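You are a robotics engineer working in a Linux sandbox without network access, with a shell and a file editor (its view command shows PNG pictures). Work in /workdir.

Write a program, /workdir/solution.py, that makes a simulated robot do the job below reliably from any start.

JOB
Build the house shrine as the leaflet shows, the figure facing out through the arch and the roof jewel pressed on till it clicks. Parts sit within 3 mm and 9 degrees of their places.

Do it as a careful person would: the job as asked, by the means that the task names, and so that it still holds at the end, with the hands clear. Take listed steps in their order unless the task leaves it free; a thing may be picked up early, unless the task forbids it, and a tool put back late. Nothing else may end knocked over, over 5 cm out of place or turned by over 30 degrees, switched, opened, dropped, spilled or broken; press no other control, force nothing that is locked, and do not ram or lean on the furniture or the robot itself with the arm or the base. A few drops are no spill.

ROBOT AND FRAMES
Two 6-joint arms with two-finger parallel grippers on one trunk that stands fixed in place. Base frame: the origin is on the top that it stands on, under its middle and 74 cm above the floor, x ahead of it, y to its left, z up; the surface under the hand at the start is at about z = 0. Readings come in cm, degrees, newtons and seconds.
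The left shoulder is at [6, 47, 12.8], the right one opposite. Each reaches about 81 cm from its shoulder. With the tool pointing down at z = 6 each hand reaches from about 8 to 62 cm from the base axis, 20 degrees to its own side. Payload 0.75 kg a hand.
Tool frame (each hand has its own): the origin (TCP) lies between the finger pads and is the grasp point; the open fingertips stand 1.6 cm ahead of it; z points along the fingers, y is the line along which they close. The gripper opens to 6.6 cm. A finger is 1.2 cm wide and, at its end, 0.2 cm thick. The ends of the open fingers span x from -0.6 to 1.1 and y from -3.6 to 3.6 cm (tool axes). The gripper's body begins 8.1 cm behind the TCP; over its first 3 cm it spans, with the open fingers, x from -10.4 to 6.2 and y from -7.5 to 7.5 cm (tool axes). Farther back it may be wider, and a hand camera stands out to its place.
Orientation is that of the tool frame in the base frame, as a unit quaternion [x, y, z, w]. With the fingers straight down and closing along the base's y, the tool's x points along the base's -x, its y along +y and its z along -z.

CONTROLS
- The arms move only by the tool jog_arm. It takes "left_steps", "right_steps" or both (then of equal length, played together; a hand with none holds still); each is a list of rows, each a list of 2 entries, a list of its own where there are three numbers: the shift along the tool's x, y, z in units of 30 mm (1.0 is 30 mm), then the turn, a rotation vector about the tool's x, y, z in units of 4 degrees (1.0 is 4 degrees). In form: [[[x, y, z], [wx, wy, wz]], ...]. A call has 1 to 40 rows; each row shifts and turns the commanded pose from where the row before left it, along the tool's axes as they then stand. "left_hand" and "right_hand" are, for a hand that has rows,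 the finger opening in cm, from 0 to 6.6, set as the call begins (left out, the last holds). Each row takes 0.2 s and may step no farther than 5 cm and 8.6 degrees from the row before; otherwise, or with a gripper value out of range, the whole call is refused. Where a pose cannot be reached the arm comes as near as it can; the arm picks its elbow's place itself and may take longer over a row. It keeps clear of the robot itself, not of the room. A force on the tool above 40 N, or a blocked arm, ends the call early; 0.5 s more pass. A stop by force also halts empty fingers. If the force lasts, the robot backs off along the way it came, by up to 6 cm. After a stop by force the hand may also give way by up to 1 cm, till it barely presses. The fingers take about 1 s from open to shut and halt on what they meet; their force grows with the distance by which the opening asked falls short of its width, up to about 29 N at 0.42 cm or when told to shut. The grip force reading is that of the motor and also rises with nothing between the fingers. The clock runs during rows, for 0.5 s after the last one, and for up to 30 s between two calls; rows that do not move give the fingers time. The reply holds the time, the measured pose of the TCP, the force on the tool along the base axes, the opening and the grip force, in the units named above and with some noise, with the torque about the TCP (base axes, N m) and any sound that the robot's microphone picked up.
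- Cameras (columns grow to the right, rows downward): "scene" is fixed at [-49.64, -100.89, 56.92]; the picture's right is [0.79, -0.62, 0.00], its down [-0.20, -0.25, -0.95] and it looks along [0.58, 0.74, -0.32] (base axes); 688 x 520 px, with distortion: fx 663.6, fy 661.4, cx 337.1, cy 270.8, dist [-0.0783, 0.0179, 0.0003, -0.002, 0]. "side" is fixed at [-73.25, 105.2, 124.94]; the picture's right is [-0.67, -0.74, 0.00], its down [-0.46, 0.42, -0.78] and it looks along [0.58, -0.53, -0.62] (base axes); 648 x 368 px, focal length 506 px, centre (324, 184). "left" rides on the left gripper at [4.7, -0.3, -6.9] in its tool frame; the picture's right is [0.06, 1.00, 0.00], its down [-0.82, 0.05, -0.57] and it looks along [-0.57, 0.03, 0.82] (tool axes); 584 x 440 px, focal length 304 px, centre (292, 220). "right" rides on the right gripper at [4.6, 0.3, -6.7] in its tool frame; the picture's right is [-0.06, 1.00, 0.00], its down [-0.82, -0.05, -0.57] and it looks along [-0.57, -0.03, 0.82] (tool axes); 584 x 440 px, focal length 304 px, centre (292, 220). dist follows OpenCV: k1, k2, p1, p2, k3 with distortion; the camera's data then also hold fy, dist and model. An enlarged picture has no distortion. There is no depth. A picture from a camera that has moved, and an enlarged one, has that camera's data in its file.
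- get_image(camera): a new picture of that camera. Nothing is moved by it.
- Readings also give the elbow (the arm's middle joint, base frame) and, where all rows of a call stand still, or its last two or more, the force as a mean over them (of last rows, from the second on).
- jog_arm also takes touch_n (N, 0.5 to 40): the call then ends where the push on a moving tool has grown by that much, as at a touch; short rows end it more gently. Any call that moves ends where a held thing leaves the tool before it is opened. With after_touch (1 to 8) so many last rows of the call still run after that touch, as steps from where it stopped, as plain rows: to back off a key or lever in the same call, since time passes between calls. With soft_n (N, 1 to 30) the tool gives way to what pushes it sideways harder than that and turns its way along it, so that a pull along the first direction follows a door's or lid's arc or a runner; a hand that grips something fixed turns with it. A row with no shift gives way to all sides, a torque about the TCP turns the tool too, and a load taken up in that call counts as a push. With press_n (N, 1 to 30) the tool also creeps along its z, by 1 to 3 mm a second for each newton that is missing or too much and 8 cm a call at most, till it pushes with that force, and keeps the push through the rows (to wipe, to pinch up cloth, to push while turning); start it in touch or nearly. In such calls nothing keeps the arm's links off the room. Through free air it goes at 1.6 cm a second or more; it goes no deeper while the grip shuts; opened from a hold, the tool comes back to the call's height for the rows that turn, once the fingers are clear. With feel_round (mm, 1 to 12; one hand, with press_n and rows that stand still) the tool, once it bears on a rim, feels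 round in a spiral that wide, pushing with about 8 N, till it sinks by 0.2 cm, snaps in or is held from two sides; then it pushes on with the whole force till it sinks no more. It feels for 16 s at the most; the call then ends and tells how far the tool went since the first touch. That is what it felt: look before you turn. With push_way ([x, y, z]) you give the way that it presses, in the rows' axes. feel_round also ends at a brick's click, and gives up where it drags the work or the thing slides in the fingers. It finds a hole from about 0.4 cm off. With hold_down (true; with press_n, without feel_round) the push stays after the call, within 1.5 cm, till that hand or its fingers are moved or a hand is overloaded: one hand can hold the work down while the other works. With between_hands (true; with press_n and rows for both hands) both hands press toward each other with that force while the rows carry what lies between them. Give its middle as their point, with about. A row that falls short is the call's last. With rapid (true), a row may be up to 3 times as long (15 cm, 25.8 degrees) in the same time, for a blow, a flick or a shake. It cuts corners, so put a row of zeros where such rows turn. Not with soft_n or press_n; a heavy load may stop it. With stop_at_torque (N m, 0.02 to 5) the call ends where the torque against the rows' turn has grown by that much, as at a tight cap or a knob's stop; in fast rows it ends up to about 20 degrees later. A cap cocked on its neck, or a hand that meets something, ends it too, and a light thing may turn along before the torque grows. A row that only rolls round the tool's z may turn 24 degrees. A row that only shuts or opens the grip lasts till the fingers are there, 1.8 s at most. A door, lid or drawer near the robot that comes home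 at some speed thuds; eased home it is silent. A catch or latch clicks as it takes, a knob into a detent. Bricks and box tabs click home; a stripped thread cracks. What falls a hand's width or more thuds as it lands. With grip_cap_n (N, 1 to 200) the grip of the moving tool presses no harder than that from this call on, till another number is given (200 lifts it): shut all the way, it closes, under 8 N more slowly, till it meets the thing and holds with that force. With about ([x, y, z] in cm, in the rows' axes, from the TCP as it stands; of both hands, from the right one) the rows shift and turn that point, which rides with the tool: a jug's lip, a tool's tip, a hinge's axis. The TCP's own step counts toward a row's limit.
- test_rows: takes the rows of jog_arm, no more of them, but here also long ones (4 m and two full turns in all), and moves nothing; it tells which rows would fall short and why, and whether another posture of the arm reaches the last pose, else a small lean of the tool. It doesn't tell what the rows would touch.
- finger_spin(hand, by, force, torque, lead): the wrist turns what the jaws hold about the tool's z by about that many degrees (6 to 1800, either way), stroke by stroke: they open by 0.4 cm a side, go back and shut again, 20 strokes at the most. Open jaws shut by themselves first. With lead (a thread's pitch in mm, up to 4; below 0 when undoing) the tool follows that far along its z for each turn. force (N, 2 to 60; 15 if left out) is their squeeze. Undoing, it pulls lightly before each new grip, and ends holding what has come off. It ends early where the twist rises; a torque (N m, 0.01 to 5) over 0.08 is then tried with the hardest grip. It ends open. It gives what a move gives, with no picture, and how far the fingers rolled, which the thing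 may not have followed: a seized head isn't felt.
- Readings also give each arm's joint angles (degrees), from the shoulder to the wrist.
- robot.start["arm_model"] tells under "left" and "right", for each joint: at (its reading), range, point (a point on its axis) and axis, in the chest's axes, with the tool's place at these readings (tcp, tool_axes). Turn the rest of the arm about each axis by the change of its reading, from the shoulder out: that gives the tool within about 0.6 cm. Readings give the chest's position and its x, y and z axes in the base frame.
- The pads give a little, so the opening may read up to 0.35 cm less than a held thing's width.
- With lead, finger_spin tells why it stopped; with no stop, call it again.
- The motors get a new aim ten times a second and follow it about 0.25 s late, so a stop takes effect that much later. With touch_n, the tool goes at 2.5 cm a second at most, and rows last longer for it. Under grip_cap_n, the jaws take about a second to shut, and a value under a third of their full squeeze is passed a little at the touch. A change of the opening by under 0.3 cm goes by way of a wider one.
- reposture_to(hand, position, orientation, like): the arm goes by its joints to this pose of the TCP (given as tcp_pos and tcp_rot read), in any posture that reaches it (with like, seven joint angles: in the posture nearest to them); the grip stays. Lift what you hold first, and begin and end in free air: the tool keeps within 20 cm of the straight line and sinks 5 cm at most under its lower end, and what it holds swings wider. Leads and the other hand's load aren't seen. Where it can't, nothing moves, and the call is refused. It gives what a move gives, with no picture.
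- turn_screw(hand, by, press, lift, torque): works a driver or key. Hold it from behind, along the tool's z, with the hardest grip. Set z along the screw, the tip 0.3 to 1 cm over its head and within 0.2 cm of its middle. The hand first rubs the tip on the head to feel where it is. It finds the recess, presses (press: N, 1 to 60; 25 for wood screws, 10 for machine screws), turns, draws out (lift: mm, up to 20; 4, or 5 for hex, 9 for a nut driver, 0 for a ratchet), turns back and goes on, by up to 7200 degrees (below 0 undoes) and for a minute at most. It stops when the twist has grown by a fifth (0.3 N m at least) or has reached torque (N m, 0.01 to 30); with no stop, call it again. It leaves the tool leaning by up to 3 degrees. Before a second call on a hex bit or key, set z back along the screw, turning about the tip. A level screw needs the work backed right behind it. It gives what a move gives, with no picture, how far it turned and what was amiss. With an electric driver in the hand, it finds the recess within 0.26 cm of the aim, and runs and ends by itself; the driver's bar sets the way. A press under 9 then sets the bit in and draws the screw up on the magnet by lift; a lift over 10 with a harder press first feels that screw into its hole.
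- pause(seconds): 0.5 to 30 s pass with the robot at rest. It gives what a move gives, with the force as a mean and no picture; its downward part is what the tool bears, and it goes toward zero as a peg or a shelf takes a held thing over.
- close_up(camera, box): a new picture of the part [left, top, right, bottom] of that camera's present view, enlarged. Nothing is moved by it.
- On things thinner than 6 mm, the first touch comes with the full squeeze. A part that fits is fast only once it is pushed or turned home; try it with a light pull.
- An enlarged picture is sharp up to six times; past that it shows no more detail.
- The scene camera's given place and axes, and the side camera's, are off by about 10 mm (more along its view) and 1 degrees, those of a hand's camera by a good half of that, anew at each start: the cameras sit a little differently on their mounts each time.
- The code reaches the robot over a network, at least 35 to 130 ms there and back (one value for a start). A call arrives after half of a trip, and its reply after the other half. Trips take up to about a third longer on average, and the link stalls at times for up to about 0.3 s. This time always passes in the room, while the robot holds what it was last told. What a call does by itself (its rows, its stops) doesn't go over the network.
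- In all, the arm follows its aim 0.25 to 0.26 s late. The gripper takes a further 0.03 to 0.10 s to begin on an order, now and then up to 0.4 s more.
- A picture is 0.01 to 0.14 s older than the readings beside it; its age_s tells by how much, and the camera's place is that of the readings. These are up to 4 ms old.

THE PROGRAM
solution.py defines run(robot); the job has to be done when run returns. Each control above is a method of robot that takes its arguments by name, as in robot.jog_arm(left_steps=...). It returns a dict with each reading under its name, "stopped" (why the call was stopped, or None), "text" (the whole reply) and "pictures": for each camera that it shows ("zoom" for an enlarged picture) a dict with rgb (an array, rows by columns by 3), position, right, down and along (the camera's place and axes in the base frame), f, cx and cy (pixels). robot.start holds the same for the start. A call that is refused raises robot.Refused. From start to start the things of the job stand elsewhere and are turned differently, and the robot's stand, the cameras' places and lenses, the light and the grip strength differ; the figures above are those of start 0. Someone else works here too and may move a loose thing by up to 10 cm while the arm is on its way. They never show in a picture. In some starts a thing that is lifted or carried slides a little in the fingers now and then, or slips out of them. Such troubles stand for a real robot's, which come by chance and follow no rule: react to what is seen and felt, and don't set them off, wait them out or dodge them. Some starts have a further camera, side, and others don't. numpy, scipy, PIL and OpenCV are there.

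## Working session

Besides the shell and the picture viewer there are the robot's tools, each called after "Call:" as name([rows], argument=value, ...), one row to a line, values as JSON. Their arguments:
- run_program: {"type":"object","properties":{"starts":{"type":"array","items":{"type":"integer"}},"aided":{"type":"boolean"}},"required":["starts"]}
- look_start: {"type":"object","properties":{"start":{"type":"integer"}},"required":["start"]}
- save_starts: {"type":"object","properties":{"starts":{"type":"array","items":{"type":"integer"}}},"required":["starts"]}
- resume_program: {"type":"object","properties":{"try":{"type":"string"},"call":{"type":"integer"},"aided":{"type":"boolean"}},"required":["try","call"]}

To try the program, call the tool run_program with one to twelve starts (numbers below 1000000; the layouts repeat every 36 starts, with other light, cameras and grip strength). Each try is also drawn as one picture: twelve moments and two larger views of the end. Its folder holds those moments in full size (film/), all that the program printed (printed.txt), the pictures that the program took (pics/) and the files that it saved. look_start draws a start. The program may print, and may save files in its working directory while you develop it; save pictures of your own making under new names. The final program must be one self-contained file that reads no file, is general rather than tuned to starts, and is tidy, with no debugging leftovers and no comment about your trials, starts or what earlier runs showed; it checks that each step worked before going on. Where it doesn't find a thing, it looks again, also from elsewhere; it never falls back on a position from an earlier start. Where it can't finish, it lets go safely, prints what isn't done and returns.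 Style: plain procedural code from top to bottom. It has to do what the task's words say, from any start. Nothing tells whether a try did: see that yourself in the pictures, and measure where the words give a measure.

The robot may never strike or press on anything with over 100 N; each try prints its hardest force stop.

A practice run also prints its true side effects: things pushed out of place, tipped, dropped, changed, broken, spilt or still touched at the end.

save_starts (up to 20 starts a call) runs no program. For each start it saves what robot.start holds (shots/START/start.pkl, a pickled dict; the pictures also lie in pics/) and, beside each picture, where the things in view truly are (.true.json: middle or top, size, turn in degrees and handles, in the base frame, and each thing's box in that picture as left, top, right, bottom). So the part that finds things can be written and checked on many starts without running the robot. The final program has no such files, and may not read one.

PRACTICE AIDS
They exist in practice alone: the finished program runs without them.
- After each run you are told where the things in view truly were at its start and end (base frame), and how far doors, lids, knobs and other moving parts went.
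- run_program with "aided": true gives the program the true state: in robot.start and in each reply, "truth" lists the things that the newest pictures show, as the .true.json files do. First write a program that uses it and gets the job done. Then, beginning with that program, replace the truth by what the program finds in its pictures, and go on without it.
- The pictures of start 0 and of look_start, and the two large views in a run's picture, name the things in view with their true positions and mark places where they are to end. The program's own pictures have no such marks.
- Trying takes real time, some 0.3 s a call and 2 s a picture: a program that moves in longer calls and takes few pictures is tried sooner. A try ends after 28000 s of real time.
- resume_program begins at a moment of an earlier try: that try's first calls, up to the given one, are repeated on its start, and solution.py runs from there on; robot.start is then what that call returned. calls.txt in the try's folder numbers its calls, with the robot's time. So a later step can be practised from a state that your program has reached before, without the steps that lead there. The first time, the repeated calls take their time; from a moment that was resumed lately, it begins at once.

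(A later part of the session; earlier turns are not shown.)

```bash
cd /workdir && cat src/c_vision.py; cat dev.py
```

```text
# ---------------------------------------------------------------- fitting models to pictures

COLOURS = dict(table=(125, 122, 116), red=(175, 55, 45), pit=(95, 25, 22), gold=(200, 150, 45), tan=(175, 145, 95),
               brown=(52, 40, 38), robe=(120, 52, 32), slate=(58, 58, 62), black=(32, 30, 30), paper=(200, 196, 190))
STUFFS = list(COLOURS)
KINDS = np.array([3, 0, 0, 1, 1, 2, 0, 2, 2, 3])
OPPONENT = np.array([[0.25, 0.25, 0.25], [1.0, -1.0, 0.0], [0.4, 0.4, -0.8]], np.float32)
SHADES = np.array([COLOURS[s] for s in STUFFS]) @ OPPONENT.T
RECENT = []


def project(view, points):
    c = (np.asarray(points, float) - view['T'][:3, 3]) @ view['T'][:3, :3]
    return c[..., :2] / np.maximum(c[..., 2:], 0.3) * view['f'] + view['c']


def rays(view, pixels):
    d = (np.asarray(pixels, float) - view['c']) / view['f']
    return np.concatenate([d, np.ones(d.shape[:-1] + (1,))], -1) @ view['T'][:3, :3].T


def cast(view, pixels, scene):
    """What each pixel shows of the scene, a list of (model, pose): depth, entry, material, normal."""
    (u, v), count = np.float32(pixels).T.copy(), len(pixels)
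    depth, owner, stuff, normal = np.full(count, 1e3), np.full(count, -1), np.zeros(count, int), np.zeros((count, 3))
    for n, (model, T) in enumerate(scene):
        local = dict(view, T=inv(T) @ view['T'])
        d, uv = rays(local, pixels).T.copy(), project(local, np.concatenate([piece['points'] for piece in model]))
        starts = np.cumsum([0] + [len(piece['points']) for piece in model[:-1]])
        for piece, (u0, v0), (u1, v1) in zip(model, np.minimum.reduceat(uv, starts).tolist(), np.maximum.reduceat(uv, starts).tolist()):
            near = np.flatnonzero((u >= u0) & (u <= u1) & (v >= v0) & (v <= v1))
            if not len(near):
                continue
            N = piece['planes'][:, :3]
            outside = N @ local['T'][:3, 3] + piece['planes'][:, 3]
            front, closing = outside > 0, (N / -(outside[:, None] + 1e-12)) @ d[:, near]
            if front.any():
                entry = closing[front].min(0)
                hit = (entry > closing[~front].max(0)) & (entry * depth[near] > 1)
                i = near[hit]
                depth[i], owner[i], stuff[i] = 1 / entry[hit], n, STUFFS.index(piece['stuff'])
                normal[i] = (N[front] @ T[:3, :3].T)[closing[front][:, hit].argmin(0)]
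    return depth, owner, stuff, normal


def outline(view, model, T, others=(), spacing=5.0):
    """Points along the model's visible edges, with their picture normals and the colour step expected there."""
    eye = apply(inv(T), view['T'][:3, 3])
    ends, source = [], []
    for n, piece in enumerate(model):
        front = piece['planes'][:, :3] @ eye + piece['planes'][:, 3] > 0
        e = piece['edges']
        e = e[(front[e[:, 2]] != front[e[:, 3]]) | (front[e[:, 2]] & piece['sharp'])]
        ends.append(piece['points'][e[:, :2]])
        source.append(np.c_[np.full(len(e), n), e[:, :2]])
    ends, source = np.concatenate(ends), np.concatenate(source)
    uv = project(view, apply(T, ends))
    length = np.linalg.norm(uv[:, 1] - uv[:, 0], axis=1)
    count = np.diff(np.r_[0, np.round(np.cumsum(np.minimum(length, 1500) / spacing))]).astype(int)
    edge = np.repeat(np.arange(len(ends)), count)
    t = (np.arange(len(edge)) - np.repeat(np.cumsum(count) - count, count) + 0.5) / count[edge]
    points = ends[edge, 0] + t[:, None] * (ends[edge, 1] - ends[edge, 0])
    across = unit(uv[edge, 1] - uv[edge, 0])[:, ::-1] * (1, -1)
    world = apply(T, points)
    at = project(view, world)
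    far = (world - view['T'][:3, 3]) @ view['T'][:3, 2]
    keep = np.flatnonzero(np.all((at > 4) & (at < np.array(view['img'].shape[1::-1]) - 5), axis=1) & (far > 1))
    points, across, at, far, edge, t = (a[keep] for a in (points, across, at, far, edge, t))
    scene = [(model, T)] + list(others)
    depth, owner, stuff, normal = (a.reshape((4, len(at)) + a.shape[1:]) for a in cast(
        view, np.concatenate([at + k * across for k in (-0.4, 0.4, -3, 3)]), scene))
    hidden = (depth[:2] < far - 0.25).any(0) | ((owner > 0) & (depth < far - 0.25)).any(0)
    own = ((owner[:2] == 0) & (np.abs(depth[:2] - far) < 0.6)).any(0)
    differs = (stuff[0] != stuff[1]) | (np.sum(normal[0] * normal[1], axis=1) < 0.7)
    keep = ~hidden & own & differs
    step, kinds = SHADES[stuff[1]] - SHADES[stuff[0]], KINDS[stuff[:2].T]
    round_ = np.array([piece['round'] for piece in model])[source[edge, 0]]
    return dict(points=points[keep], across=across[keep], step=step[keep], kinds=kinds[keep], round=round_[keep], source=source[edge][keep], t=t[keep])


def cached(view, key, make):
    """A picture derived from the view; the latest few are kept."""
    if key not in view['layers']:
        view['layers'][key] = make()
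        RECENT.append((view['layers'], key))
        if len(RECENT) > 20:
            layers, old = RECENT.pop(0)
            layers.pop(old, None)
    return view['layers'][key]


def layer(view, blur):
    """The picture in opponent colours, smoothed."""
    return cached(view, blur, lambda: cv2.GaussianBlur(view['img'].astype(np.float32) @ OPPONENT.T, (0, 0), blur))


def sample(image, pixels):
    pixels = (pixels - 0.5).astype(np.float32)
    return cv2.remap(image, pixels[..., 0], pixels[..., 1], cv2.INTER_LINEAR, borderMode=cv2.BORDER_REPLICATE)


def edge_likeness(change, step):
    """The size of changes of colour, counted less where they go against each mark's expected step."""
    size = np.sqrt(np.einsum('...k,...k', change, change))
    agree = np.einsum('...k,...k', change, np.float32(unit(step))) / (size + 1e-6)
    return size * np.where(np.any(step, axis=-1), np.clip(0.25 + 1.25 * agree, 0.1, 1), np.float32(0.7))


def edge_strength(view, marks, at, reach):
    """How much each place along each normal looks like the expected edge."""
    stride = max(0.5, reach / 16)
    offsets = np.arange(-reach - stride, reach + 1.5 * stride, stride)
    line = at[:, None] + offsets[None, :, None] * marks['across'][:, None]
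    image = layer(view, 0.8 if stride < 1 else 1.5)
    side = marks['across'][:, None, ::-1] * (1.5, -1.5)
    profile = (sample(image, line) + sample(image, line + side) + sample(image, line - side)) / 3
    slope = (profile[:, 2:] - profile[:, :-2]) / np.float32(2 * stride) / (profile[:, :, 0].mean(1) + 25)[:, None, None]
    return offsets[1:-1], edge_likeness(slope, marks['step'][:, None])


def match(view, marks, T, reach):
    """For each mark, the offset of the likeliest edge within reach, and a weight."""
    at = project(view, apply(T, marks['points']))
    offsets, raw = edge_strength(view, marks, at, reach)
    peak = np.zeros(raw.shape, bool)
    peak[:, 1:-1] = (raw[:, 1:-1] >= raw[:, :-2]) & (raw[:, 1:-1] > raw[:, 2:])
    score = peak * raw / (raw + 0.05) * np.exp(-0.5 * (offsets / (0.8 * reach)) ** 2)
    i, k = np.arange(len(at)), np.clip(score.argmax(1), 1, len(offsets) - 2)
    a, b, c = raw[i, k - 1], raw[i, k], raw[i, k + 1]
    offset = offsets[k] + np.clip(0.5 * (a - c) / np.minimum(a - 2 * b + c, -1e-9), -1, 1) * (offsets[1] - offsets[0])
    weight = peak[i, k] * np.clip((b - 0.008) / 0.03, 0, 1)
    return at + offset[:, None] * marks['across'], weight


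def pixel_rates(view, points, across, centre):
    """How far points move along their picture normals for a shift of their body and a turn about centre."""
    R = view['T'][:3, :3]
    c = (points - view['T'][:3, 3]) @ R
    g = np.c_[across, -np.sum(across * c[:, :2], axis=1) / c[:, 2]] * (view['f'] / c[:, 2:]) @ R.T
    return np.c_[g, np.cross(points - centre, g)]


def levered(lever, axes=np.eye(3)):
    """The step of a pose for a shift along and a turn about axes that lie at lever from its origin."""
    A = np.kron(np.eye(2), axes)
    A[:3, 3:] = np.cross(lever, axes.T).T
    return A


def spread(shift, turn, axes=np.eye(3), lever=(0, 0, 0)):
    """The covariance of a pose known to so many cm and degrees."""
    A = levered(lever, axes)
    return A @ np.diag(np.r_[np.broadcast_to(shift, 3), np.radians(np.broadcast_to(turn, 3))] ** 2) @ A.T


def body(model, T, doubt):
    """A model to be fitted, with the guess at its pose and that guess's covariance."""
    return dict(model=model, T=T, guess=T, doubt=doubt, held=False, share=0.0)


def placed(b, view):
    """A body's pose when the picture was taken: a held one has drifted with its hand since."""
    return view['drift'] @ b['T'] if b['held'] else b['T']


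def move_view(view, M):
    view['T'], view['hand'] = M @ view['T'], [(model, M @ T) for model, T in view['hand']]


def loose_cameras(views, point):
    """Bodies by which several views may give a little about a point."""
    return [body(None, pose(point), spread(0.15, 0.35)) for _ in views if len(views) > 1]


def fit(views, bodies, others=(), cameras=(), reaches=(6, 4, 3, 2.5)):
    """Refine the bodies' poses, and those of the cameras if given, on the edges of the views. A held body comes first, and
    rides with the last camera. Each body is told the share of its edges that was found. Gives the covariance of all poses."""
    everything = bodies + list(cameras)
    links = np.eye(6 * len(everything))
    if bodies[0]['held']:
        links[:6, -6:] = -levered((cameras[-1]['T'] - bodies[0]['T'])[:3, 3])
    prior = links.T @ block_diag(*[np.linalg.inv(b['doubt']) for b in everything]) @ links
    for reach in reaches:
        found = []
        for (i, b), (j, view) in product(enumerate(bodies), enumerate(views)):
            rest = [(c['model'], c['T']) for c in bodies if c is not b]
            marks = outline(view, b['model'], placed(b, view), rest + list(others) + view['hand'])
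            if len(marks['t']) > 5 and (i == 0 or view['anchored']):
                found.append((i, j, marks) + match(view, marks, placed(b, view), reach))
        for _ in range(4):
            H, g = prior.copy(), prior @ np.concatenate([between(b['T'], b['guess']) for b in everything])
            tally = np.zeros((len(bodies), len(views), 2))
            for i, j, marks, target, weight in found:
                T = placed(bodies[i], views[j])
                points = apply(T, marks['points'])
                miss = np.sum((target - project(views[j], points)) * marks['across'], axis=1)
                J = np.zeros((len(miss), len(everything), 6))
                J[:, i] = pixel_rates(views[j], points, marks['across'], T[:3, 3])
                J[:, i, 3:] -= np.outer(marks['round'] * (J[:, i, 3:] @ T[:3, 2]), T[:3, 2])
                if cameras:
                    J[:, len(bodies) + j] = -pixel_rates(views[j], points, marks['across'], cameras[j]['T'][:3, 3])
                J, w = J.reshape(len(miss), -1), weight / (1 + (miss / (0.3 * reach)) ** 2) ** 2 / (1.0 + 0.02 * len(miss))
                H, g = H + J.T @ (J * w[:, None]), g + J.T @ (w * miss)
                tally[i, j] = np.sum(weight * (np.abs(miss) < 1.5)), len(miss)
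            for n, (b, step) in enumerate(zip(everything, np.linalg.solve(H, g).reshape(-1, 6))):
                b['T'], before = nudge(b['T'], step), b['T']
                if n >= len(bodies):
                    move_view(views[n - len(bodies)], b['T'] @ inv(before))
    for b, counts in zip(bodies, tally):
        b['share'], b['counts'] = counts[:, 0].sum() / max(counts[:, 1].sum(), 10), counts
    return np.linalg.inv(H)


def ramp(x, low, high):
    return np.clip((x - low) / (high - low), 0, 1)


def lighting(view):
    """For each pixel, the share of the usual light that falls round it."""
    coarse = cv2.resize(np.float32(view['img']) / view['white'], None, fx=18 / view['f'], fy=18 / view['f'], interpolation=cv2.INTER_AREA)
    return cv2.resize(np.clip(percentile_filter(coarse.max(2), 75, 9), 0.55, 1), view['img'].shape[1::-1])


def sharp_tints(view):
    r, g, b = cv2.split(cv2.GaussianBlur(view['img'].astype(np.float32), (0, 0), 0.7) / view['white'])
    warm, sunny = (r - g) / (r + g + 0.25), (g - b) / (g + b + 0.25)
    lit = ramp(r, 0.36, 0.5)
    red = ramp(warm, 0.08, 0.16) * ramp(warm - 0.8 * sunny, -0.02, 0.04) * lit
    yellow = ramp(sunny, 0.05, 0.11) * (lit - red)
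    dark = ramp(-(r + g + b) / 3 / lighting(view), -0.66, -0.46) * (1 - red - yellow)
    return cv2.merge([red, yellow, dark, ramp(b, 0.9, 1.6)])


def tints(view, blur):
    """How reddish, yellowish, dark and bright each pixel is."""
    return cached(view, ('tints', blur), lambda: cv2.GaussianBlur(cached(view, 'tints', lambda: sharp_tints(view)), (0, 0), blur))


def agreement(view, marks, T, steps, width):
    """For each step of the pose, how well the tints on both sides of the outline suit the model, and how marked an edge lies between them."""
    use = slice(None, None, 1 + len(marks['t']) // 160)
    arms, kinds, step = marks['points'][use] @ T[:3, :3].T, marks['kinds'][use], marks['step'][use]
    if len(arms) < 4:
        return np.zeros((2, len(steps)))
    turns = Rotation.from_rotvec(steps[:, 3:]).as_matrix()
    at = np.float32(project(view, arms @ turns.transpose(0, 2, 1) + (T[:3, 3] + steps[:, :3])[:, None]))
    across, blur = np.float32(marks['across'][use] * width), round(width * 0.5, 1)
    inside = np.all((at > 0) & (at < view['img'].shape[1::-1]), axis=2)
    wanted = np.diff(np.eye(4)[kinds] * (1, 1, 1, 0), axis=1)[:, 0]
    size = np.abs(wanted).sum(1, keepdims=True)
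    change = sample(tints(view, blur), at + across) - sample(tints(view, blur), at - across)
    suits = np.sum(inside * np.einsum('hnk,nk->hn', change, np.float32(wanted / np.maximum(size, 1))), axis=1) / max(np.sum(size > 0), 1)
    ahead, behind = (sample(layer(view, blur), at + across * side) for side in (0.7, -0.7))
    raw = edge_likeness((ahead - behind) / ((ahead + behind)[..., :1] / 2 + 25), step)
    return np.array([suits, np.mean(inside * raw / (raw + 0.2), axis=1)])


def search(views, b, others=(), widths=(6, 4, 2.5, 1.6)):
    """Move a body to the pose near its guess whose outline best suits the pictures."""
    dice = np.random.default_rng(0)
    root, prior = np.linalg.cholesky(b['doubt']).T, np.linalg.inv(b['doubt'])
    steps = np.r_[np.zeros((1, 6)), dice.normal(size=(1500, 6)) @ root * dice.uniform(0.5, 1.4, (1500, 1))]
    for n, width in enumerate(widths):
        T, here = b['T'], between(b['guess'], b['T'])
        suits, edges = np.mean([agreement(v, outline(v, b['model'], T, list(others) + v['hand']), T, steps - here, width) for v in views], axis=0)
        order = np.argsort(0.004 * np.sum(steps @ prior * steps, axis=1) - 0.6 * suits - edges)[:20]
        b['T'], b['suits'], elite = nudge(b['guess'], steps[order[0]]), suits[order[0]], steps[order]
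        steps = np.r_[elite, np.repeat(elite, 30, axis=0) + dice.normal(size=(600, 6)) @ root * 0.35 * 0.55 ** n]


def locate(views, model, guess, doubt, others=()):
    """Search for a model near a guess, then fit it. Gives the body."""
    b = dict(body(model, guess, doubt), views=[dict(view) for view in views])
    search(views, b, others)
    fit(b['views'], [b], others, loose_cameras(views, b['T'][:3, 3]))
    return b


def likeness(view, model, T, others):
    """How well a posed model explains the edges and the tints of a picture."""
    scene, size = list(others) + view['hand'], np.array(view['img'].shape[1::-1])
    marks = outline(view, model, T, scene, 3)
    if len(marks['t']) < 6:
        return 0.0
    at = project(view, apply(T, marks['points']))
    edges = edge_strength(view, marks, at, 1.5)[1].max(1)
    pixels = np.stack(np.meshgrid(*np.linspace(*np.clip([at.min(0) - 6, at.max(0) + 6], 1, size - 1), 32).T), -1)
    _, owner, stuff, _ = cast(view, pixels.reshape(-1, 2), [(model, T)] + scene)
    wrong = np.abs(sample(tints(view, 1.0), pixels).reshape(-1, 4) - np.eye(4)[KINDS[stuff]]) @ (2, 4, 0, 0)
    return np.mean(edges / (edges + 0.03)) - np.mean(wrong * (owner == 0))


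def recognise(views, model, guess, doubt, yaws, others=()):
    """Locate a model at each of several turns about its own axis; gives the likeliest body."""
    first = locate(views, model, guess, doubt, others)
    if len(yaws) == 1:
        return first
    lean = 0.3 if lean_of(guess) < 8 else 2.0
    doubt = spread(np.minimum(np.sqrt(np.diag(doubt)[:3]), 0.25), 0) + spread(0, (lean, lean, 5), first['T'][:3, :3])
    found = [locate(views, model, first['T'] @ flat(0, 0, 0, yaw), doubt, others) for yaw in yaws]
    best = max(found, key=lambda b: sum(likeness(view, model, b['T'], others) for view in b['views']))
    best['guess'] = best['T']
    fit(best['views'], [best], others, loose_cameras(views, best['T'][:3, 3]), (4, 4, 3, 2.5))
    return best
import pickle,glob,os,json
def load(names):
    for n in names: exec(compile(open(f'/workdir/src/{n}.py').read(),n,'exec'),globals())
load([os.path.basename(f)[:-3] for f in sorted(glob.glob('/workdir/src/*.py'))])
from mont import mont,lab
np.set_printoptions(precision=2,suppress=True,linewidth=170)
def white(im):
    a=im[:200].reshape(-1,3).astype(np.float32);k=(a.max(1)-a.min(1)<.25*a.mean(1))&(a.mean(1)>60)&(a.mean(1)<200)
    return np.median(a[k],0) if k.sum()>500 else np.float32([125,122,116])
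def mkview(p,hand=(),w=None):
    R=np.c_[p['right'],p['down'],p['along']];U,_,V=np.linalg.svd(R)
    return dict(T=pose(p['position'],U@V),f=p['f'],c=np.array([p['cx'],p['cy']]),img=p['rgb'],layers={},hand=list(hand),white=white(p['rgb']) if w is None else w)
def draw(view,model,T,others=(),im=None,col=(0,255,0),k=1,spacing=4):
    if im is None: im=cv2.resize(view['img'][...,::-1],None,fx=k,fy=k,interpolation=cv2.INTER_CUBIC)
    m=outline(view,model,T,list(others)+view['hand'],spacing)
    for u in project(view,apply(T,m['points']))*k-.5:
        if 0<=u[0]<im.shape[1]-1 and 0<=u[1]<im.shape[0]-1: im[int(round(u[1])),int(round(u[0]))]=col
    return im
def fit_dims(build,P,free,views,poses,reaches=(8,5,3,2.5,2),prior=None,others=None,sig=.5):
    "joint fit of dimensions and one pose per view"
    P=dict(P);P0=dict(P);poses=list(poses);G=list(poses);prior=spread(2,8) if prior is None else prior
    nf=len(free)
    for reach in reaches:
        M=build(P);dM=[build({**P,k:P[k]+1e-3}) for k in free]
        n=nf+6*len(views);H=np.zeros((n,n));g=np.zeros(n);info=[]
        for i,k in enumerate(free): H[i,i]+=1/sig**2; g[i]+=(P0[k]-P[k])/sig**2
        for v,view in enumerate(views):
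            T=poses[v];m=outline(view,M,T,view['hand']+(others(v,T) if others else []),4);tg,w=match(view,m,T,reach)
            pts=apply(T,m['points']);miss=np.sum((tg-project(view,pts))*m['across'],1)
            Jp=pixel_rates(view,pts,m['across'],T[:3,3])
            J=np.zeros((len(miss),n));J[:,nf+6*v:nf+6*v+6]=Jp
            for i,Mi in enumerate(dM):
                p=np.array([Mi[s[0]]['points'][s[1]]*(1-t)+Mi[s[0]]['points'][s[2]]*t for s,t in zip(m['source'],m['t'])])
                J[:,i]=np.sum(((p-m['points'])/1e-3)@T[:3,:3].T*Jp[:,:3],1)
            ww=w/(1+(miss/(.4*reach))**2)**2/4
            H+=J.T@(J*ww[:,None]);g+=J.T@(ww*miss)
            s=slice(nf+6*v,nf+6*v+6);H[s,s]+=prior;g[s]+=prior@between(T,G[v])
            info.append(round(float(np.mean(w*(abs(miss)<1.5))),2))
        x=np.linalg.solve(H,g)
        for i,k in enumerate(free): P[k]+=x[i]
        poses=[nudge(T,x[nf+6*v:nf+6*v+6]) for v,T in enumerate(poses)]
    sd=np.sqrt(np.diag(np.linalg.inv(H)))
    print({k:f'{P[k]:.3f}({sd[i]:.3f})' for i,k in enumerate(free)},info)
    return P,poses
def pnp(view,obj,pix):
    K=np.array([[view['f'],0,view['c'][0]],[0,view['f'],view['c'][1]],[0,0,1]])
    ok,r,t=cv2.solvePnP(np.array(obj,float),np.array(pix,float),K,None,flags=cv2.SOLVEPNP_SQPNP)
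    return view['T']@pose(t.ravel(),from_vec(r.ravel()))
def search2d(view,model,T,radius=40,others=()):
    m=outline(view,model,T,list(others)+view['hand']);at=project(view,apply(T,m['points']))
    off,raw=edge_strength(view,m,at,radius*1.45);raw=raw/(raw+.05)
    g=np.arange(-radius,radius+1,2.);S=np.stack(np.meshgrid(g,g),-1).reshape(-1,2)
    k=np.clip(np.round((S@m['across'].T-off[0])/(off[1]-off[0])).astype(int),0,len(off)-1)
    s=S[raw[np.arange(len(at)),k].mean(1).argmax()]
    c=apply(T,m['points']).mean(0);r=from_vec(np.cross(unit(c-view['T'][:3,3]),unit(rays(view,project(view,c)+s))))
    e=view['T'][:3,3];return pose(e-r@e,r)@T
def fit_dims2(build,P,free,groups,poses,prior,reaches=(8,5,3,2.5,2),sig=.5,guess=None,others=None):
    "groups: list of lists of views sharing one pose; build(P,view)"
    P=dict(P);P0=dict(P);poses=list(poses);G=list(guess or poses);nf=len(free)
    for reach in reaches:
        n=nf+6*len(groups);H=np.zeros((n,n));g=np.zeros(n);info=[]
        for i,k in enumerate(free): H[i,i]+=1/sig**2; g[i]+=(P0[k]-P[k])/sig**2
        for v,grp in enumerate(groups):
            T=poses[v];s=slice(nf+6*v,nf+6*v+6);H[s,s]+=prior;g[s]+=prior@between(T,G[v]);sh=[]
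            for view in grp:
                M=build(P,view);dM=[build({**P,k:P[k]+1e-3},view) for k in free]
                m=outline(view,M,T,view['hand']+(others(view,T) if others else []),4)
                if len(m['t'])<3: continue
                tg,w=match(view,m,T,reach)
                pts=apply(T,m['points']);miss=np.sum((tg-project(view,pts))*m['across'],1)
                Jp=pixel_rates(view,pts,m['across'],T[:3,3])
                J=np.zeros((len(miss),n));J[:,s]=Jp
                for i,Mi in enumerate(dM):
                    p=np.array([Mi[s_[0]]['points'][s_[1]]*(1-t)+Mi[s_[0]]['points'][s_[2]]*t for s_,t in zip(m['source'],m['t'])])
                    J[:,i]=np.sum(((p-m['points'])/1e-3)@T[:3,:3].T*Jp[:,:3],1)
                ww=w/(1+(miss/(.4*reach))**2)**2/4
                H+=J.T@(J*ww[:,None]);g+=J.T@(ww*miss);sh.append(np.mean(w*(abs(miss)<1.5)))
            info.append(round(float(np.mean(sh)),2))
        x=np.linalg.solve(H,g)
        for i,k in enumerate(free): P[k]+=x[i]
        poses=[nudge(T,x[nf+6*v:nf+6*v+6]) for v,T in enumerate(poses)]
    sd=np.sqrt(np.diag(np.linalg.inv(H)))
    print(' '.join(f'{k}={P[k]:.3f}({sd[i]:.3f})' for i,k in enumerate(free)),info)
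    return P,poses
def readT(r,h): return pose(r[h+'_tcp_pos'],Rotation.from_quat(r[h+'_tcp_rot']).as_matrix())
DEG=np.array([1,1,1,57.296,57.296,57.296])
MOUNT0={h:pose((4.7,-0.28*s,-6.85),Rotation.from_euler('ZYZ',[176.55*s,35.1,-90],degrees=True).as_matrix()) for h,s in SIDE.items()}
def fit_mount(ls,h):
    "ls: log entries; returns camera pose in tool frame"
    T=None
    vs=[]
    for l in ls:
        v=mkview(l['pic']);v['T']=np.eye(4);v['img']=v['img'][:265];vs.append((v,l['r'][h+'_finger_gap']))
    F=[solid(apply(inv(MOUNT0[h]),p['points']),'black',False) for p in fingers(vs[0][1],False)]
    T,s,_=locate([v for v,g in vs],F,np.eye(4),spread((.4,.4,.8),.5))
    return MOUNT0[h]@inv(T),s
def restore(path):
    "load a log of e6 kind: sets ARM/SHOULDER/THINGS, returns log with usable views"
    L=pickle.load(open(path if path.endswith('.pkl') else path+'/log.pkl','rb'))
    for h in SIDE: ARM[h].update(L['ARM'][h]); SHOULDER[h][:]=L['SHOULDER'][h]
    THINGS.clear(); THINGS.update(L['THINGS'])
    for k in ('views','close'):
        for v in L.get(k) or []:
            v['layers']={}; v['hand']=[(fingers(v['gap']),forward(v['arm'],v['read']+ARM[v['arm']]['offset']))]
    return L
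_LOGS={}
def closeup(s,i,run='015'):
    "view i of a start, and the pose of its part"
    if (s,run) not in _LOGS: _LOGS[s,run]=restore(f'runs/{run}_start{s}')
    L=_LOGS[s,run];v=L['close'][i]
    for h in SIDE: ARM[h].update(L['ARM'][h]); SHOULDER[h][:]=L['SHOULDER'][h]
    if 'P' not in v:
        if v['held']:
            tool=forward(other(v['arm']),v['partner']);v['P']=tool@v['held'][1];v['hand']=v['hand']+[(fingers(v['pgap']),tool)]
        elif v['own']: v['P']=v['hand'][0][1]@v['own'][1]
        else: v['P']=L['THINGS'].get(v['name'],v['T0'])
    return v,v['P']
def rect(v,T,w,z0,z1,k=80,axis=None,off=0,step=.5):
    e=apply(inv(T),v['T'][:3,3]);n=unit(e*(1,1,0)) if axis is None else np.array(axis,float)*np.sign(np.dot(axis,e));u=np.cross((0,0,1),n)
    X,Z=np.meshgrid(np.arange(-w,w,1/k)+.5/k,np.arange(z1,z0,-1/k)-.5/k)
    im=sample(v['img'][...,::-1].copy(),project(v,apply(T,X[...,None]*u+Z[...,None]*np.array([0,0,1])+n*off)))
    im=np.uint8(255*(im/255.)**.75);g=im.copy()
    for x in np.arange(-np.floor(w),w,step): cv2.line(g,(int((x+w)*k),0),(int((x+w)*k),im.shape[0]),(0,255,0) if abs(x-round(x))<.01 else (255,200,0))
    for z in np.arange(np.ceil(z0),z1,step):
        cv2.line(g,(0,int((z1-z)*k)),(im.shape[1],int((z1-z)*k)),(0,255,0) if abs(z-round(z))<.01 else (255,200,0))
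    im=cv2.addWeighted(im,.65,g,.35,0)
    for z in np.arange(np.ceil(z0),z1): cv2.putText(im,'%d'%z,(2,int((z1-z)*k)-2),0,.45,(255,255,255))
    cv2.putText(im,'el%d'%np.degrees(np.arcsin(unit(e-(0,0,(z0+z1)/2))[2])),(im.shape[1]-60,14),0,.5,(0,0,255),2)
    return im
def row(ims,out='/tmp/a.png',width=1900):
    rows,cur=[],[]
    for im in ims:
        if cur and sum(i.shape[1]+4 for i in cur)+im.shape[1]>width: rows.append(cur);cur=[]
        cur.append(im)
    rows.append(cur);R=[]
    for r in rows:
        H=max(i.shape[0] for i in r);a=np.hstack([cv2.copyMakeBorder(i,0,H-i.shape[0]+4,0,4,0) for i in r]);R.append(cv2.copyMakeBorder(a,0,0,0,max(0,width+4-a.shape[1]),0)[:,:width+4])
    cv2.imwrite(out,np.vstack(R))
def shrink(v,P,scale=30):
    k=min(1,scale*norm(P[:3,3]-v['T'][:3,3])/v['f'])
    return dict(v,img=cv2.resize(v['img'],None,fx=k,fy=k,interpolation=cv2.INTER_AREA),f=v['f']*k,c=v['c']*k,layers={})
def rec(run,n):
    "load a recorded gauge/sight: restores the state, returns the record with usable views"
    R=pickle.load(open(glob.glob(f'/workdir/runs/{run}/rec/{n:03d}_*')[0],'rb'));S=pickle.loads(R['state'])
    for h in SIDE: ARM[h].update(S['ARM'][h]); SHOULDER[h][:]=S['SHOULDER'][h]
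    for k in ('THINGS','STORED','ROOM'): globals()[k].clear(); globals()[k].update(S[k])
    for v in R['views']:
        v['img']=cv2.imdecode(v['img'],1);v['layers']={}
        if 'hands' in v: v['hand']=[(fingers(g),T) for g,T in zip((v['gap'],ARM[other(v['arm'])]['gap']),v['hands'])]
        else: v['hand']=[(fingers(v['gap']),forward(v['arm'],v['read']+ARM[v['arm']]['offset']))]
    return R
def regauge(run,n,k=1,marks=True):
    "replay a record; gives the record, the pose and pictures with the fitted outlines"
    R=rec(run,n);ims=[];name=R['name'];M=SHAPES[kind_of(name)]
    if R['kind']!='gauge':
        o=owner_of(name);T=R['T'] if R['T'] is not None else R['guess']
        return R,T,[draw(v,whole(o),T,k=k) for v in R['views']]
    T=gauge(name,R['views'],R['guess'],R['doubt'],R['held'],R['least'],R['yaws'])
    for v in R['views']:
        sh=(whole('base',[name]),THINGS['base']);P=R['guess'] if T is None else T;P=v['drift']@P if R['held'] else P
        if not marks: ims.append(cv2.resize(v['img'][...,::-1],None,fx=k,fy=k,interpolation=cv2.INTER_CUBIC));continue
        im=draw(v,*sh,[(M,P)],col=(255,255,0),k=k);ims.append(draw(v,M,P,[sh],im=im,k=k))
    return R,T,ims
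def state_of(run,tag):
    S=pickle.load(open(f'/workdir/runs/{run}/state_{tag}.pkl','rb'))
    for h in SIDE: ARM[h].update(S['ARM'][h]); SHOULDER[h][:]=S['SHOULDER'][h]
    for k in ('THINGS','STORED','ROOM','SEEN','LOST'): globals()[k].clear(); globals()[k].update(S[k])
    return S
def survey_views(run,n):
    "views rebuilt from the pictures of a run, with the calibration of record n"
    import json,re
    rec(run,n);d=f'/workdir/runs/{run}/';views=[];P=lambda j:pose(j['position'],Rotation.from_matrix(np.c_[j['right'],j['down'],j['along']]).as_matrix())
    calls={int(l.split()[0].rstrip(':.')):l for l in open(d+'calls.txt') if l.split() and l.split()[0].rstrip(':.').isdigit()}
    mounts={h:pose((4.7,-.28*SIDE[h],-6.85),Rotation.from_euler('ZYZ',(176.55*SIDE[h],35.1,-90),degrees=True).as_matrix()) for h in SIDE}
    for p in sorted(glob.glob(d+'pics/*.json')):
        k,cam=os.path.basename(p)[:-5].split('_');k=int(k)
        if k==0: continue
        j=json.load(open(p));h=cam if cam in SIDE else ('left' if 'left' in calls.get(k,'') else 'right')
        q=inverse(h,moved(P(j)@inv(mounts[h]),SHOULDER[h]-NOMINAL[h]))+ARM[h]['offset'];tool=forward(h,q)
        img=cv2.imread(p[:-5]+'.png')[...,::-1].copy()
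        views.append(dict(T=tool@ARM[h]['mount'],f=j['f'],c=np.array([j['cx'],j['cy']]),size=np.array(img.shape[1::-1]),img=img,layers={},arm=h,k=k,zoom=cam=='zoom',gap=6.6,hand=[(fingers(6.6),tool)],partner=home(other(h)),white=ARM[h]['white']))
    return views
```

```bash
cd /workdir && cat exp/log.py exp/drop.py; ls runs/0[34]*/rec/*examine_post* | sed 's#runs/##' | tr '\n' ' '
```

```text
# ---- development logging (not part of the final program)
import os, resource, pickle, time, traceback, zlib
np.set_printoptions(precision=2, suppress=True, linewidth=200)
DEV = dict(calls=0, n=0, out=None)
DEG = np.array([1, 1, 1, 57.296, 57.296, 57.296])
_print = print


def print(*a):
    if DEV['out'] is None:
        DEV['out'] = open('trace.txt', 'a')
    _print('%6.1f #%d' % (LINK['reply']['time_s'], DEV['calls']), *a, file=DEV['out'], flush=True)
    if 'MOCK' in globals():
        _print('%6.1f' % LINK['reply']['time_s'], *a, flush=True)


class Counted:
    def __init__(s, robot):
        s.r, s.start, s.Refused = robot, robot.start, robot.Refused

    def __getattr__(s, k):
        def f(**a):
            r = getattr(s.r, k)(**a)
            DEV['calls'] += 1
            extra = [l for l in r['text'].split('\n') if not l.startswith(('left_', 'right_', 'chest', 'time_s'))]
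            if k == 'jog_arm' and (r['stopped'] or any('sound' in l or 'hear' in l or 'click' in l or 'thud' in l for l in extra)):
                print('   !!', (r['stopped'] or '')[:90], [l for l in extra if 'heard' in l])
                DEV['score'] += '!' if r['stopped'] else '~'
            if k == 'jog_arm' and 'out of reach' in r['text']:
                print('   ?? short', [l[:200] for l in extra if 'out of reach' in l], [np.round(ARM[h]['q']) for h in SIDE])
                DEV['score'] += '?'
            return r
        return f


def slim(v):
    return {k: (cv2.imencode('.jpg', x, [1, 93, cv2.IMWRITE_JPEG_SAMPLING_FACTOR, cv2.IMWRITE_JPEG_SAMPLING_FACTOR_444])[1] if k == 'img' else x)
            for k, x in v.items() if k not in ('layers', 'hand')}


def state():
    return dict(ARM=ARM, SHOULDER=SHOULDER, THINGS=THINGS, STORED=STORED, ROOM=ROOM, SEEN=SEEN, LOST=LOST, calls=DEV['calls'])


def checkpoint(tag):
    pickle.dump(state(), open('state_%s.pkl' % tag.replace(' ', ''), 'wb'))
    if 'MOCK' in globals():
        pickle.dump(MOCK.__dict__, open('mock_%s.pkl' % tag.replace(' ', ''), 'wb'))
    print('CHECKPOINT', tag, 'cpu %.0f' % time.process_time())


def load_state(path):
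    S = pickle.load(open(path, 'rb'))
    for h in SIDE:
        ARM[h].update(S['ARM'][h])
        SHOULDER[h][:] = S['SHOULDER'][h]
    for k in ('THINGS', 'STORED', 'ROOM', 'SEEN', 'LOST'):
        globals()[k].clear()
        globals()[k].update(S[k])
    DEV['calls'] = S['calls']


def record(kind, **data):
    DEV['n'] += 1
    os.makedirs('rec', exist_ok=True)
    pickle.dump(dict(data, kind=kind), open('rec/%03d_%s_%s.pkl' % (DEV['n'], kind, data.get('name', '').replace(' ', '')), 'wb'))
    return DEV['n']


def wrapped(name):
    def put_in(f):
        inner = globals()[name]
        globals()[name] = lambda *a, **k: f(inner, *a, **k)
    return put_in


def miss_of(h, goal):
    point, tool = ARM[h]['stance']['point'], ARM[h]['tool']
    R = THINGS['base'][:3, :3] if 'base' in THINGS else np.eye(3)
    return np.r_[(apply(tool, point) - apply(goal, point)) @ R, np.degrees(between(goal, tool)[3:]) @ R]


@wrapped('gauge')
def _(inner, name, views, guess, doubt, held, least, yaws=(0,)):
    before, vs, seen = pickle.dumps(state()), [dict(slim(v), hands=[T for _, T in v['hand']]) for v in views], {}
    old = globals()['fit']

    def spy(views, bodies, *a):
        C = old(views, bodies, *a)
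        seen.update(part=bodies[0], C=C, views=views, bodies=bodies)
        return C
    globals()['fit'] = spy
    T = inner(name, views, guess, doubt, held, least, yaws)
    globals()['fit'] = old
    n = record('gauge', name=name, views=vs, guess=guess, doubt=doubt, yaws=yaws, held=held, least=least, state=before, T=T)
    part, marks = seen['part'], ''.join('+' if v.get('anchored') else '-' for v in views)
    if len(seen['bodies']) > 1:
        B, seat = inv(THINGS['base']), seat_of(name)
        off = between(B @ seat, B @ nearest_turn(name, part['T'], seat)) * DEG
        tops = [apply(B @ THINGS[s], (0, 0, 13))[:2] - SEATS[s][:2, 3] for s in PANELS.get(name, [])]
        print('  gauge', n, name, marks, 'OK' if T is not None else 'LOW', '%.2f' % part['share'], np.round(part['counts'][:, 0] / np.maximum(part['counts'][:, 1], 1), 2),
              'moved', between(B @ guess, B @ part['T']) * DEG, 'off', off, 'sd', np.sqrt(np.diag(seen['C'])[:3]) * 10, *tops)
    else:
        print('  gauge', n, name, 'FAILED', marks)
    return T


@wrapped('examine')
def _(inner, name, T):
    before = pickle.dumps(state())
    old = globals()['recognise']

    def spy(views, *a):
        b = old(views, *a)
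        print('  examined', name, np.round(b['T'][:3, 3], 2), round(yaw_of(b['T']), 1), len(views), 'share %.2f suits %.2f' % (b['share'], b['suits']))
        return b
    globals()['recognise'] = spy
    try:
        views, found = inner(name, T)
    finally:
        globals()['recognise'] = old
    record('examine', name=name, views=[slim(v) for v in views], guess=T, T=found, state=before)
    return views, found


@wrapped('peaks')
def _(inner, cells, name, *a):
    score, T = inner(cells, name, *a)
    if a:
        print(name, 'peak %.2f' % score, T[:2, 3])
    return score, T


@wrapped('sight')
def _(inner, h, name):
    owner = owner_of(name)
    T, before, seen = THINGS[owner], pickle.dumps(state()), {}
    old = globals()['locate']

    def spy(views, *a):
        seen.update(view=slim(views[0]), found=old(views, *a))
        return seen['found']
    globals()['locate'] = spy
    there = inner(h, name)
    globals()['locate'] = old
    n = record('sight', name=name, h=h, views=[seen['view']], state=before, T=seen['found']['T'])
    print('  sight', n, name, h, there, 'share %.2f suits %.2f' % (seen['found']['share'], seen['found']['suits']), between(T, seen['found']['T']) * DEG)
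    return there


@wrapped('poise')
def _(inner, h, goal, point, height):
    calls = DEV['calls']
    inner(h, goal, point, height)
    print('  poise', DEV['calls'] - calls, miss_of(h, goal), 'q', np.round(ARM[h]['q']))


@wrapped('sink')
def _(inner, h, goal, heights, *a, **k):
    height = inner(h, goal, heights, *a, **k)
    m = miss_of(h, goal)
    print('    sink %.2f: %.2f' % (heights[-1], height), m[[0, 1, 3, 4, 5]], 'fz', LINK['reply'][h + '_ft_force'][2])
    return height


@wrapped('press')
def _(inner, h, force):
    before = apply(ARM[h]['tool'], ARM[h]['stance']['point'])
    inner(h, force)
    print('    press', force, apply(ARM[h]['tool'], ARM[h]['stance']['point']) - before, LINK['reply'][h + '_ft_force'], LINK['clicked'])


for _name in ('insert', 'feed_panel', 'confirm'):
    @wrapped(_name)
    def _(inner, *a, _name=_name):
        result = inner(*a)
        print('  >>', _name, result)
        DEV['score'] += dict(insert='.x', feed_panel=('', 'f'), confirm=('', 'C'))[_name][not result]
        return result


@wrapped('grasp')
def _(inner, name, target, rise):
    h = inner(name, target, rise)
    print('  grasped', name, h, 'gap', ARM[h]['gap'], LINK['reply'][h + '_gripper_force'], 'tilt %.0f' % (180 - lean_of(ARM[h]['tool'])))
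    return h


@wrapped('right_post')
def _(inner, post):
    print('  righting', post, apply(STORED['base'][post], (0, 0, 13))[:2] - SEATS[post][:2, 3])
    DEV['score'] += 'R'
    inner(post)


@wrapped('building_site')
def _(inner):
    site, blockers = inner()
    print('site', THINGS['base'][:2, 3], round(yaw_of(THINGS['base'])), '->', site[:2, 3], round(yaw_of(site)), blockers)
    return site, blockers


@wrapped('seat_part')
def _(inner, name):
    if DEV.get('parts') and kind_of(name) not in DEV['parts'] or name in STORED['base']:
        return
    if LINK['reply']['time_s'] > DEV['limit']:
        raise Trouble('time limit')
    print('=====', name)
    DEV['score'] += ' ' + name[:2]
    try:
        inner(name)
    except Exception:
        print(traceback.format_exc())
        raise
    checkpoint(name)
    if name == DEV.get('last'):
        raise Trouble('last part')


@wrapped('prepare_site')
def _(inner):
    if not STORED['base']:
        checkpoint('survey')
        inner()
        checkpoint('site')


@wrapped('connect')
def _(inner, robot):
    if DEV.get('resume'):
        LINK['robot'], LINK['reply'] = robot, robot.start
    else:
        inner(robot)


@wrapped('learn_arms')
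def _(inner):
    if not DEV.get('resume'):
        return inner()
    load_state(DEV['resume'])
    take_in(LINK['robot'].start)
    return []


@wrapped('run')
def _(inner, robot):
    DEV.update(score='', limit=DEV.get('limit', 3000))
    tag = os.environ.get('FROM')
    if tag:
        MOCK.__dict__.update(pickle.load(open('mock_%s.pkl' % tag.replace(' ', ''), 'rb')))
        MOCK.cpu = 0
        MOCK.start.update(MOCK.reply())
        DEV.update(resume='state_%s.pkl' % tag.replace(' ', ''), last=os.environ.get('TO'))
    inner(Counted(robot))
    _print('built', len(STORED['base']), LINK['clicked'], DEV['score'], 'cpu %.0f' % time.process_time(), 'MB', resource.getrusage(0).ru_maxrss // 1024)


# ---- practice only: let parts fall to rehearse the recovery
START = int(re.findall(r'start(\d+)', os.getcwd())[-1])
PLANS = [
    {'post 1': (2.0, 0), 'post 2': (3, 10), 'plain': (0.0, 0), 'candlestick 1': (1, 35)},
    {'lotus': (2, 10), 'figure': (1, 30), 'post 1': (3, 6), 'post 2': (1, 0)},
    {'post 1': (1.2, 3), 'post 2': (4, 0), 'candlestick 1': (2, 30), 'candlestick 2': (2, 15)},
]
PLAN = dict(PLANS[START % 3])
DEV.update(limit=1350, only=list(PLAN))


@wrapped('fetch')
def _(inner, name):
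    h = inner(name)
    if name in PLAN:
        shift, tilt = PLAN.pop(name)
        a = DICE.uniform(0, 6.28)
        goal = nudge(ARM[h]['tool'], np.r_[shift * np.cos(a), shift * np.sin(a), -1.0 * (tilt > 20), 0, 0, 0]) @ pose(R=rot('y', -tilt))
        if slack(h, inverse(h, goal)) > 0 and shift + tilt:
            follow(h, [straight(h, ARM[h]['tool'], goal)], 1, 0.5)
        set_gap(h, ARM[h]['gap'] + 1.0, 8)
        set_gap(h, 0, 5)
        print('DROPPED', name, held_pose(h)[:3, 3])
        DEV['score'] += 'D'
        raise Trouble('dropped for practice')
    return h


@wrapped('seat_part')
def _(inner, name):
    if name not in DEV['only'] or any(s not in STORED['base'] for s in SUPPORTS.get(name, [])):
        return
    try:
        inner(name)
    except Trouble as t:
        if 'time limit' in str(t):
            raise
        DEV['score'] += 'F'
        LOST.clear()
        for h in SIDE:
            if ARM[h]['held']:
                let_go(h)


@wrapped('tumbled')
def _(inner, views, name, place, reach):
    found = inner(views, name, place, reach)
    n = record('tumbled', name=name, views=[slim(v) for v in views], place=place, reach=reach, found=found, state=pickle.dumps(state()))
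    print('  tumbled', n, name, reach, len(views), [(np.round(T[:3, 3], 1).tolist(), round(lean_of(T))) for T in found[:3]])
    return found


@wrapped('settle')
def _(inner, name, T):
    inner(name, T)
    print('  settled', name, T[:3, 3], round(lean_of(T)), owner_of(name))


@wrapped('find_near')
def _(inner, name, place, fallen):
    if name in DEV.setdefault('gone', []):
        raise Trouble('gone')
    try:
        inner(name, place, fallen)
    except Trouble:
        DEV['gone'].append(name)
        raise
034_start2036/rec/042_examine_post3.pkl 034_start2036/rec/043_examine_post3.pkl 034_start2036/rec/044_examine_post3.pkl 034_start2036/rec/045_examine_post3.pkl 034_start2036/rec/046_examine_post3.pkl 034_start2036/rec/047_examine_post3.pkl 034_start2036/rec/048_examine_post3.pkl 034_start2036/rec/049_examine_post3.pkl 034_start2036/rec/051_examine_post3.pkl 034_start2036/rec/052_examine_post3.pkl 034_start2036/rec/053_examine_post3.pkl 034_start2036/rec/054_examine_post3.pkl 034_start2036/rec/055_examine_post3.pkl 034_start2036/rec/056_examine_post3.pkl 034_start2036/rec/058_examine_post3.pkl 034_start2036/rec/059_examine_post3.pkl 034_start2036/rec/060_examine_post3.pkl 034_start2036/rec/061_examine_post3.pkl 035_start3025/rec/037_examine_post1.pkl 035_start3025/rec/046_examine_post2.pkl 035_start3027/rec/029_examine_post1.pkl 035_start3027/rec/038_examine_post2.pkl 035_start3030/rec/031_examine_post1.pkl 035_start3030/rec/040_examine_post2.pkl 035_start3032/rec/019_examine_post1.pkl 035_start3032/rec/028_examine_post2.pkl 035_start3036/rec/026_examine_post1.pkl 035_start3036/rec/035_examine_post2.pkl 035_start3041/rec/017_examine_post1.pkl 035_start3041/rec/021_examine_post1.pkl 035_start3041/rec/036_examine_post2.pkl 035_start3053/rec/017_examine_post1.pkl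 035_start3053/rec/018_examine_post1.pkl 035_start3053/rec/020_examine_post1.pkl 035_start3053/rec/026_examine_post2.pkl 037_start4041/rec/022_examine_post1.pkl 037_start4041/rec/031_examine_post2.pkl 037_start4048/rec/040_examine_post1.pkl 037_start4048/rec/044_examine_post1.pkl 037_start4048/rec/047_examine_post1.pkl 037_start4048/rec/055_examine_post2.pkl 037_start4050/rec/018_examine_post1.pkl 037_start4050/rec/027_examine_post2.pkl 037_start4053/rec/017_examine_post1.pkl 037_start4053/rec/026_examine_post2.pkl 037_start4053/rec/027_examine_post2.pkl 037_start4054/rec/038_examine_post1.pkl 037_start4054/rec/047_examine_post2.pkl 037_start4056/rec/019_examine_post1.pkl 037_start4056/rec/028_examine_post2.pkl 037_start4057/rec/038_examine_post1.pkl 037_start4057/rec/042_examine_post1.pkl 037_start4057/rec/052_examine_post2.pkl 037_start4060/rec/041_examine_post1.pkl 037_start4060/rec/050_examine_post2.pkl 040_start6047/rec/057_examine_post3.pkl 040_start6047/rec/058_examine_post3.pkl 040_start6047/rec/059_examine_post3.pkl 040_start6047/rec/060_examine_post3.pkl 040_start6047/rec/061_examine_post3.pkl 040_start6047/rec/064_examine_post3.pkl 041_start7049/rec/047_examine_post4.pkl 
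```

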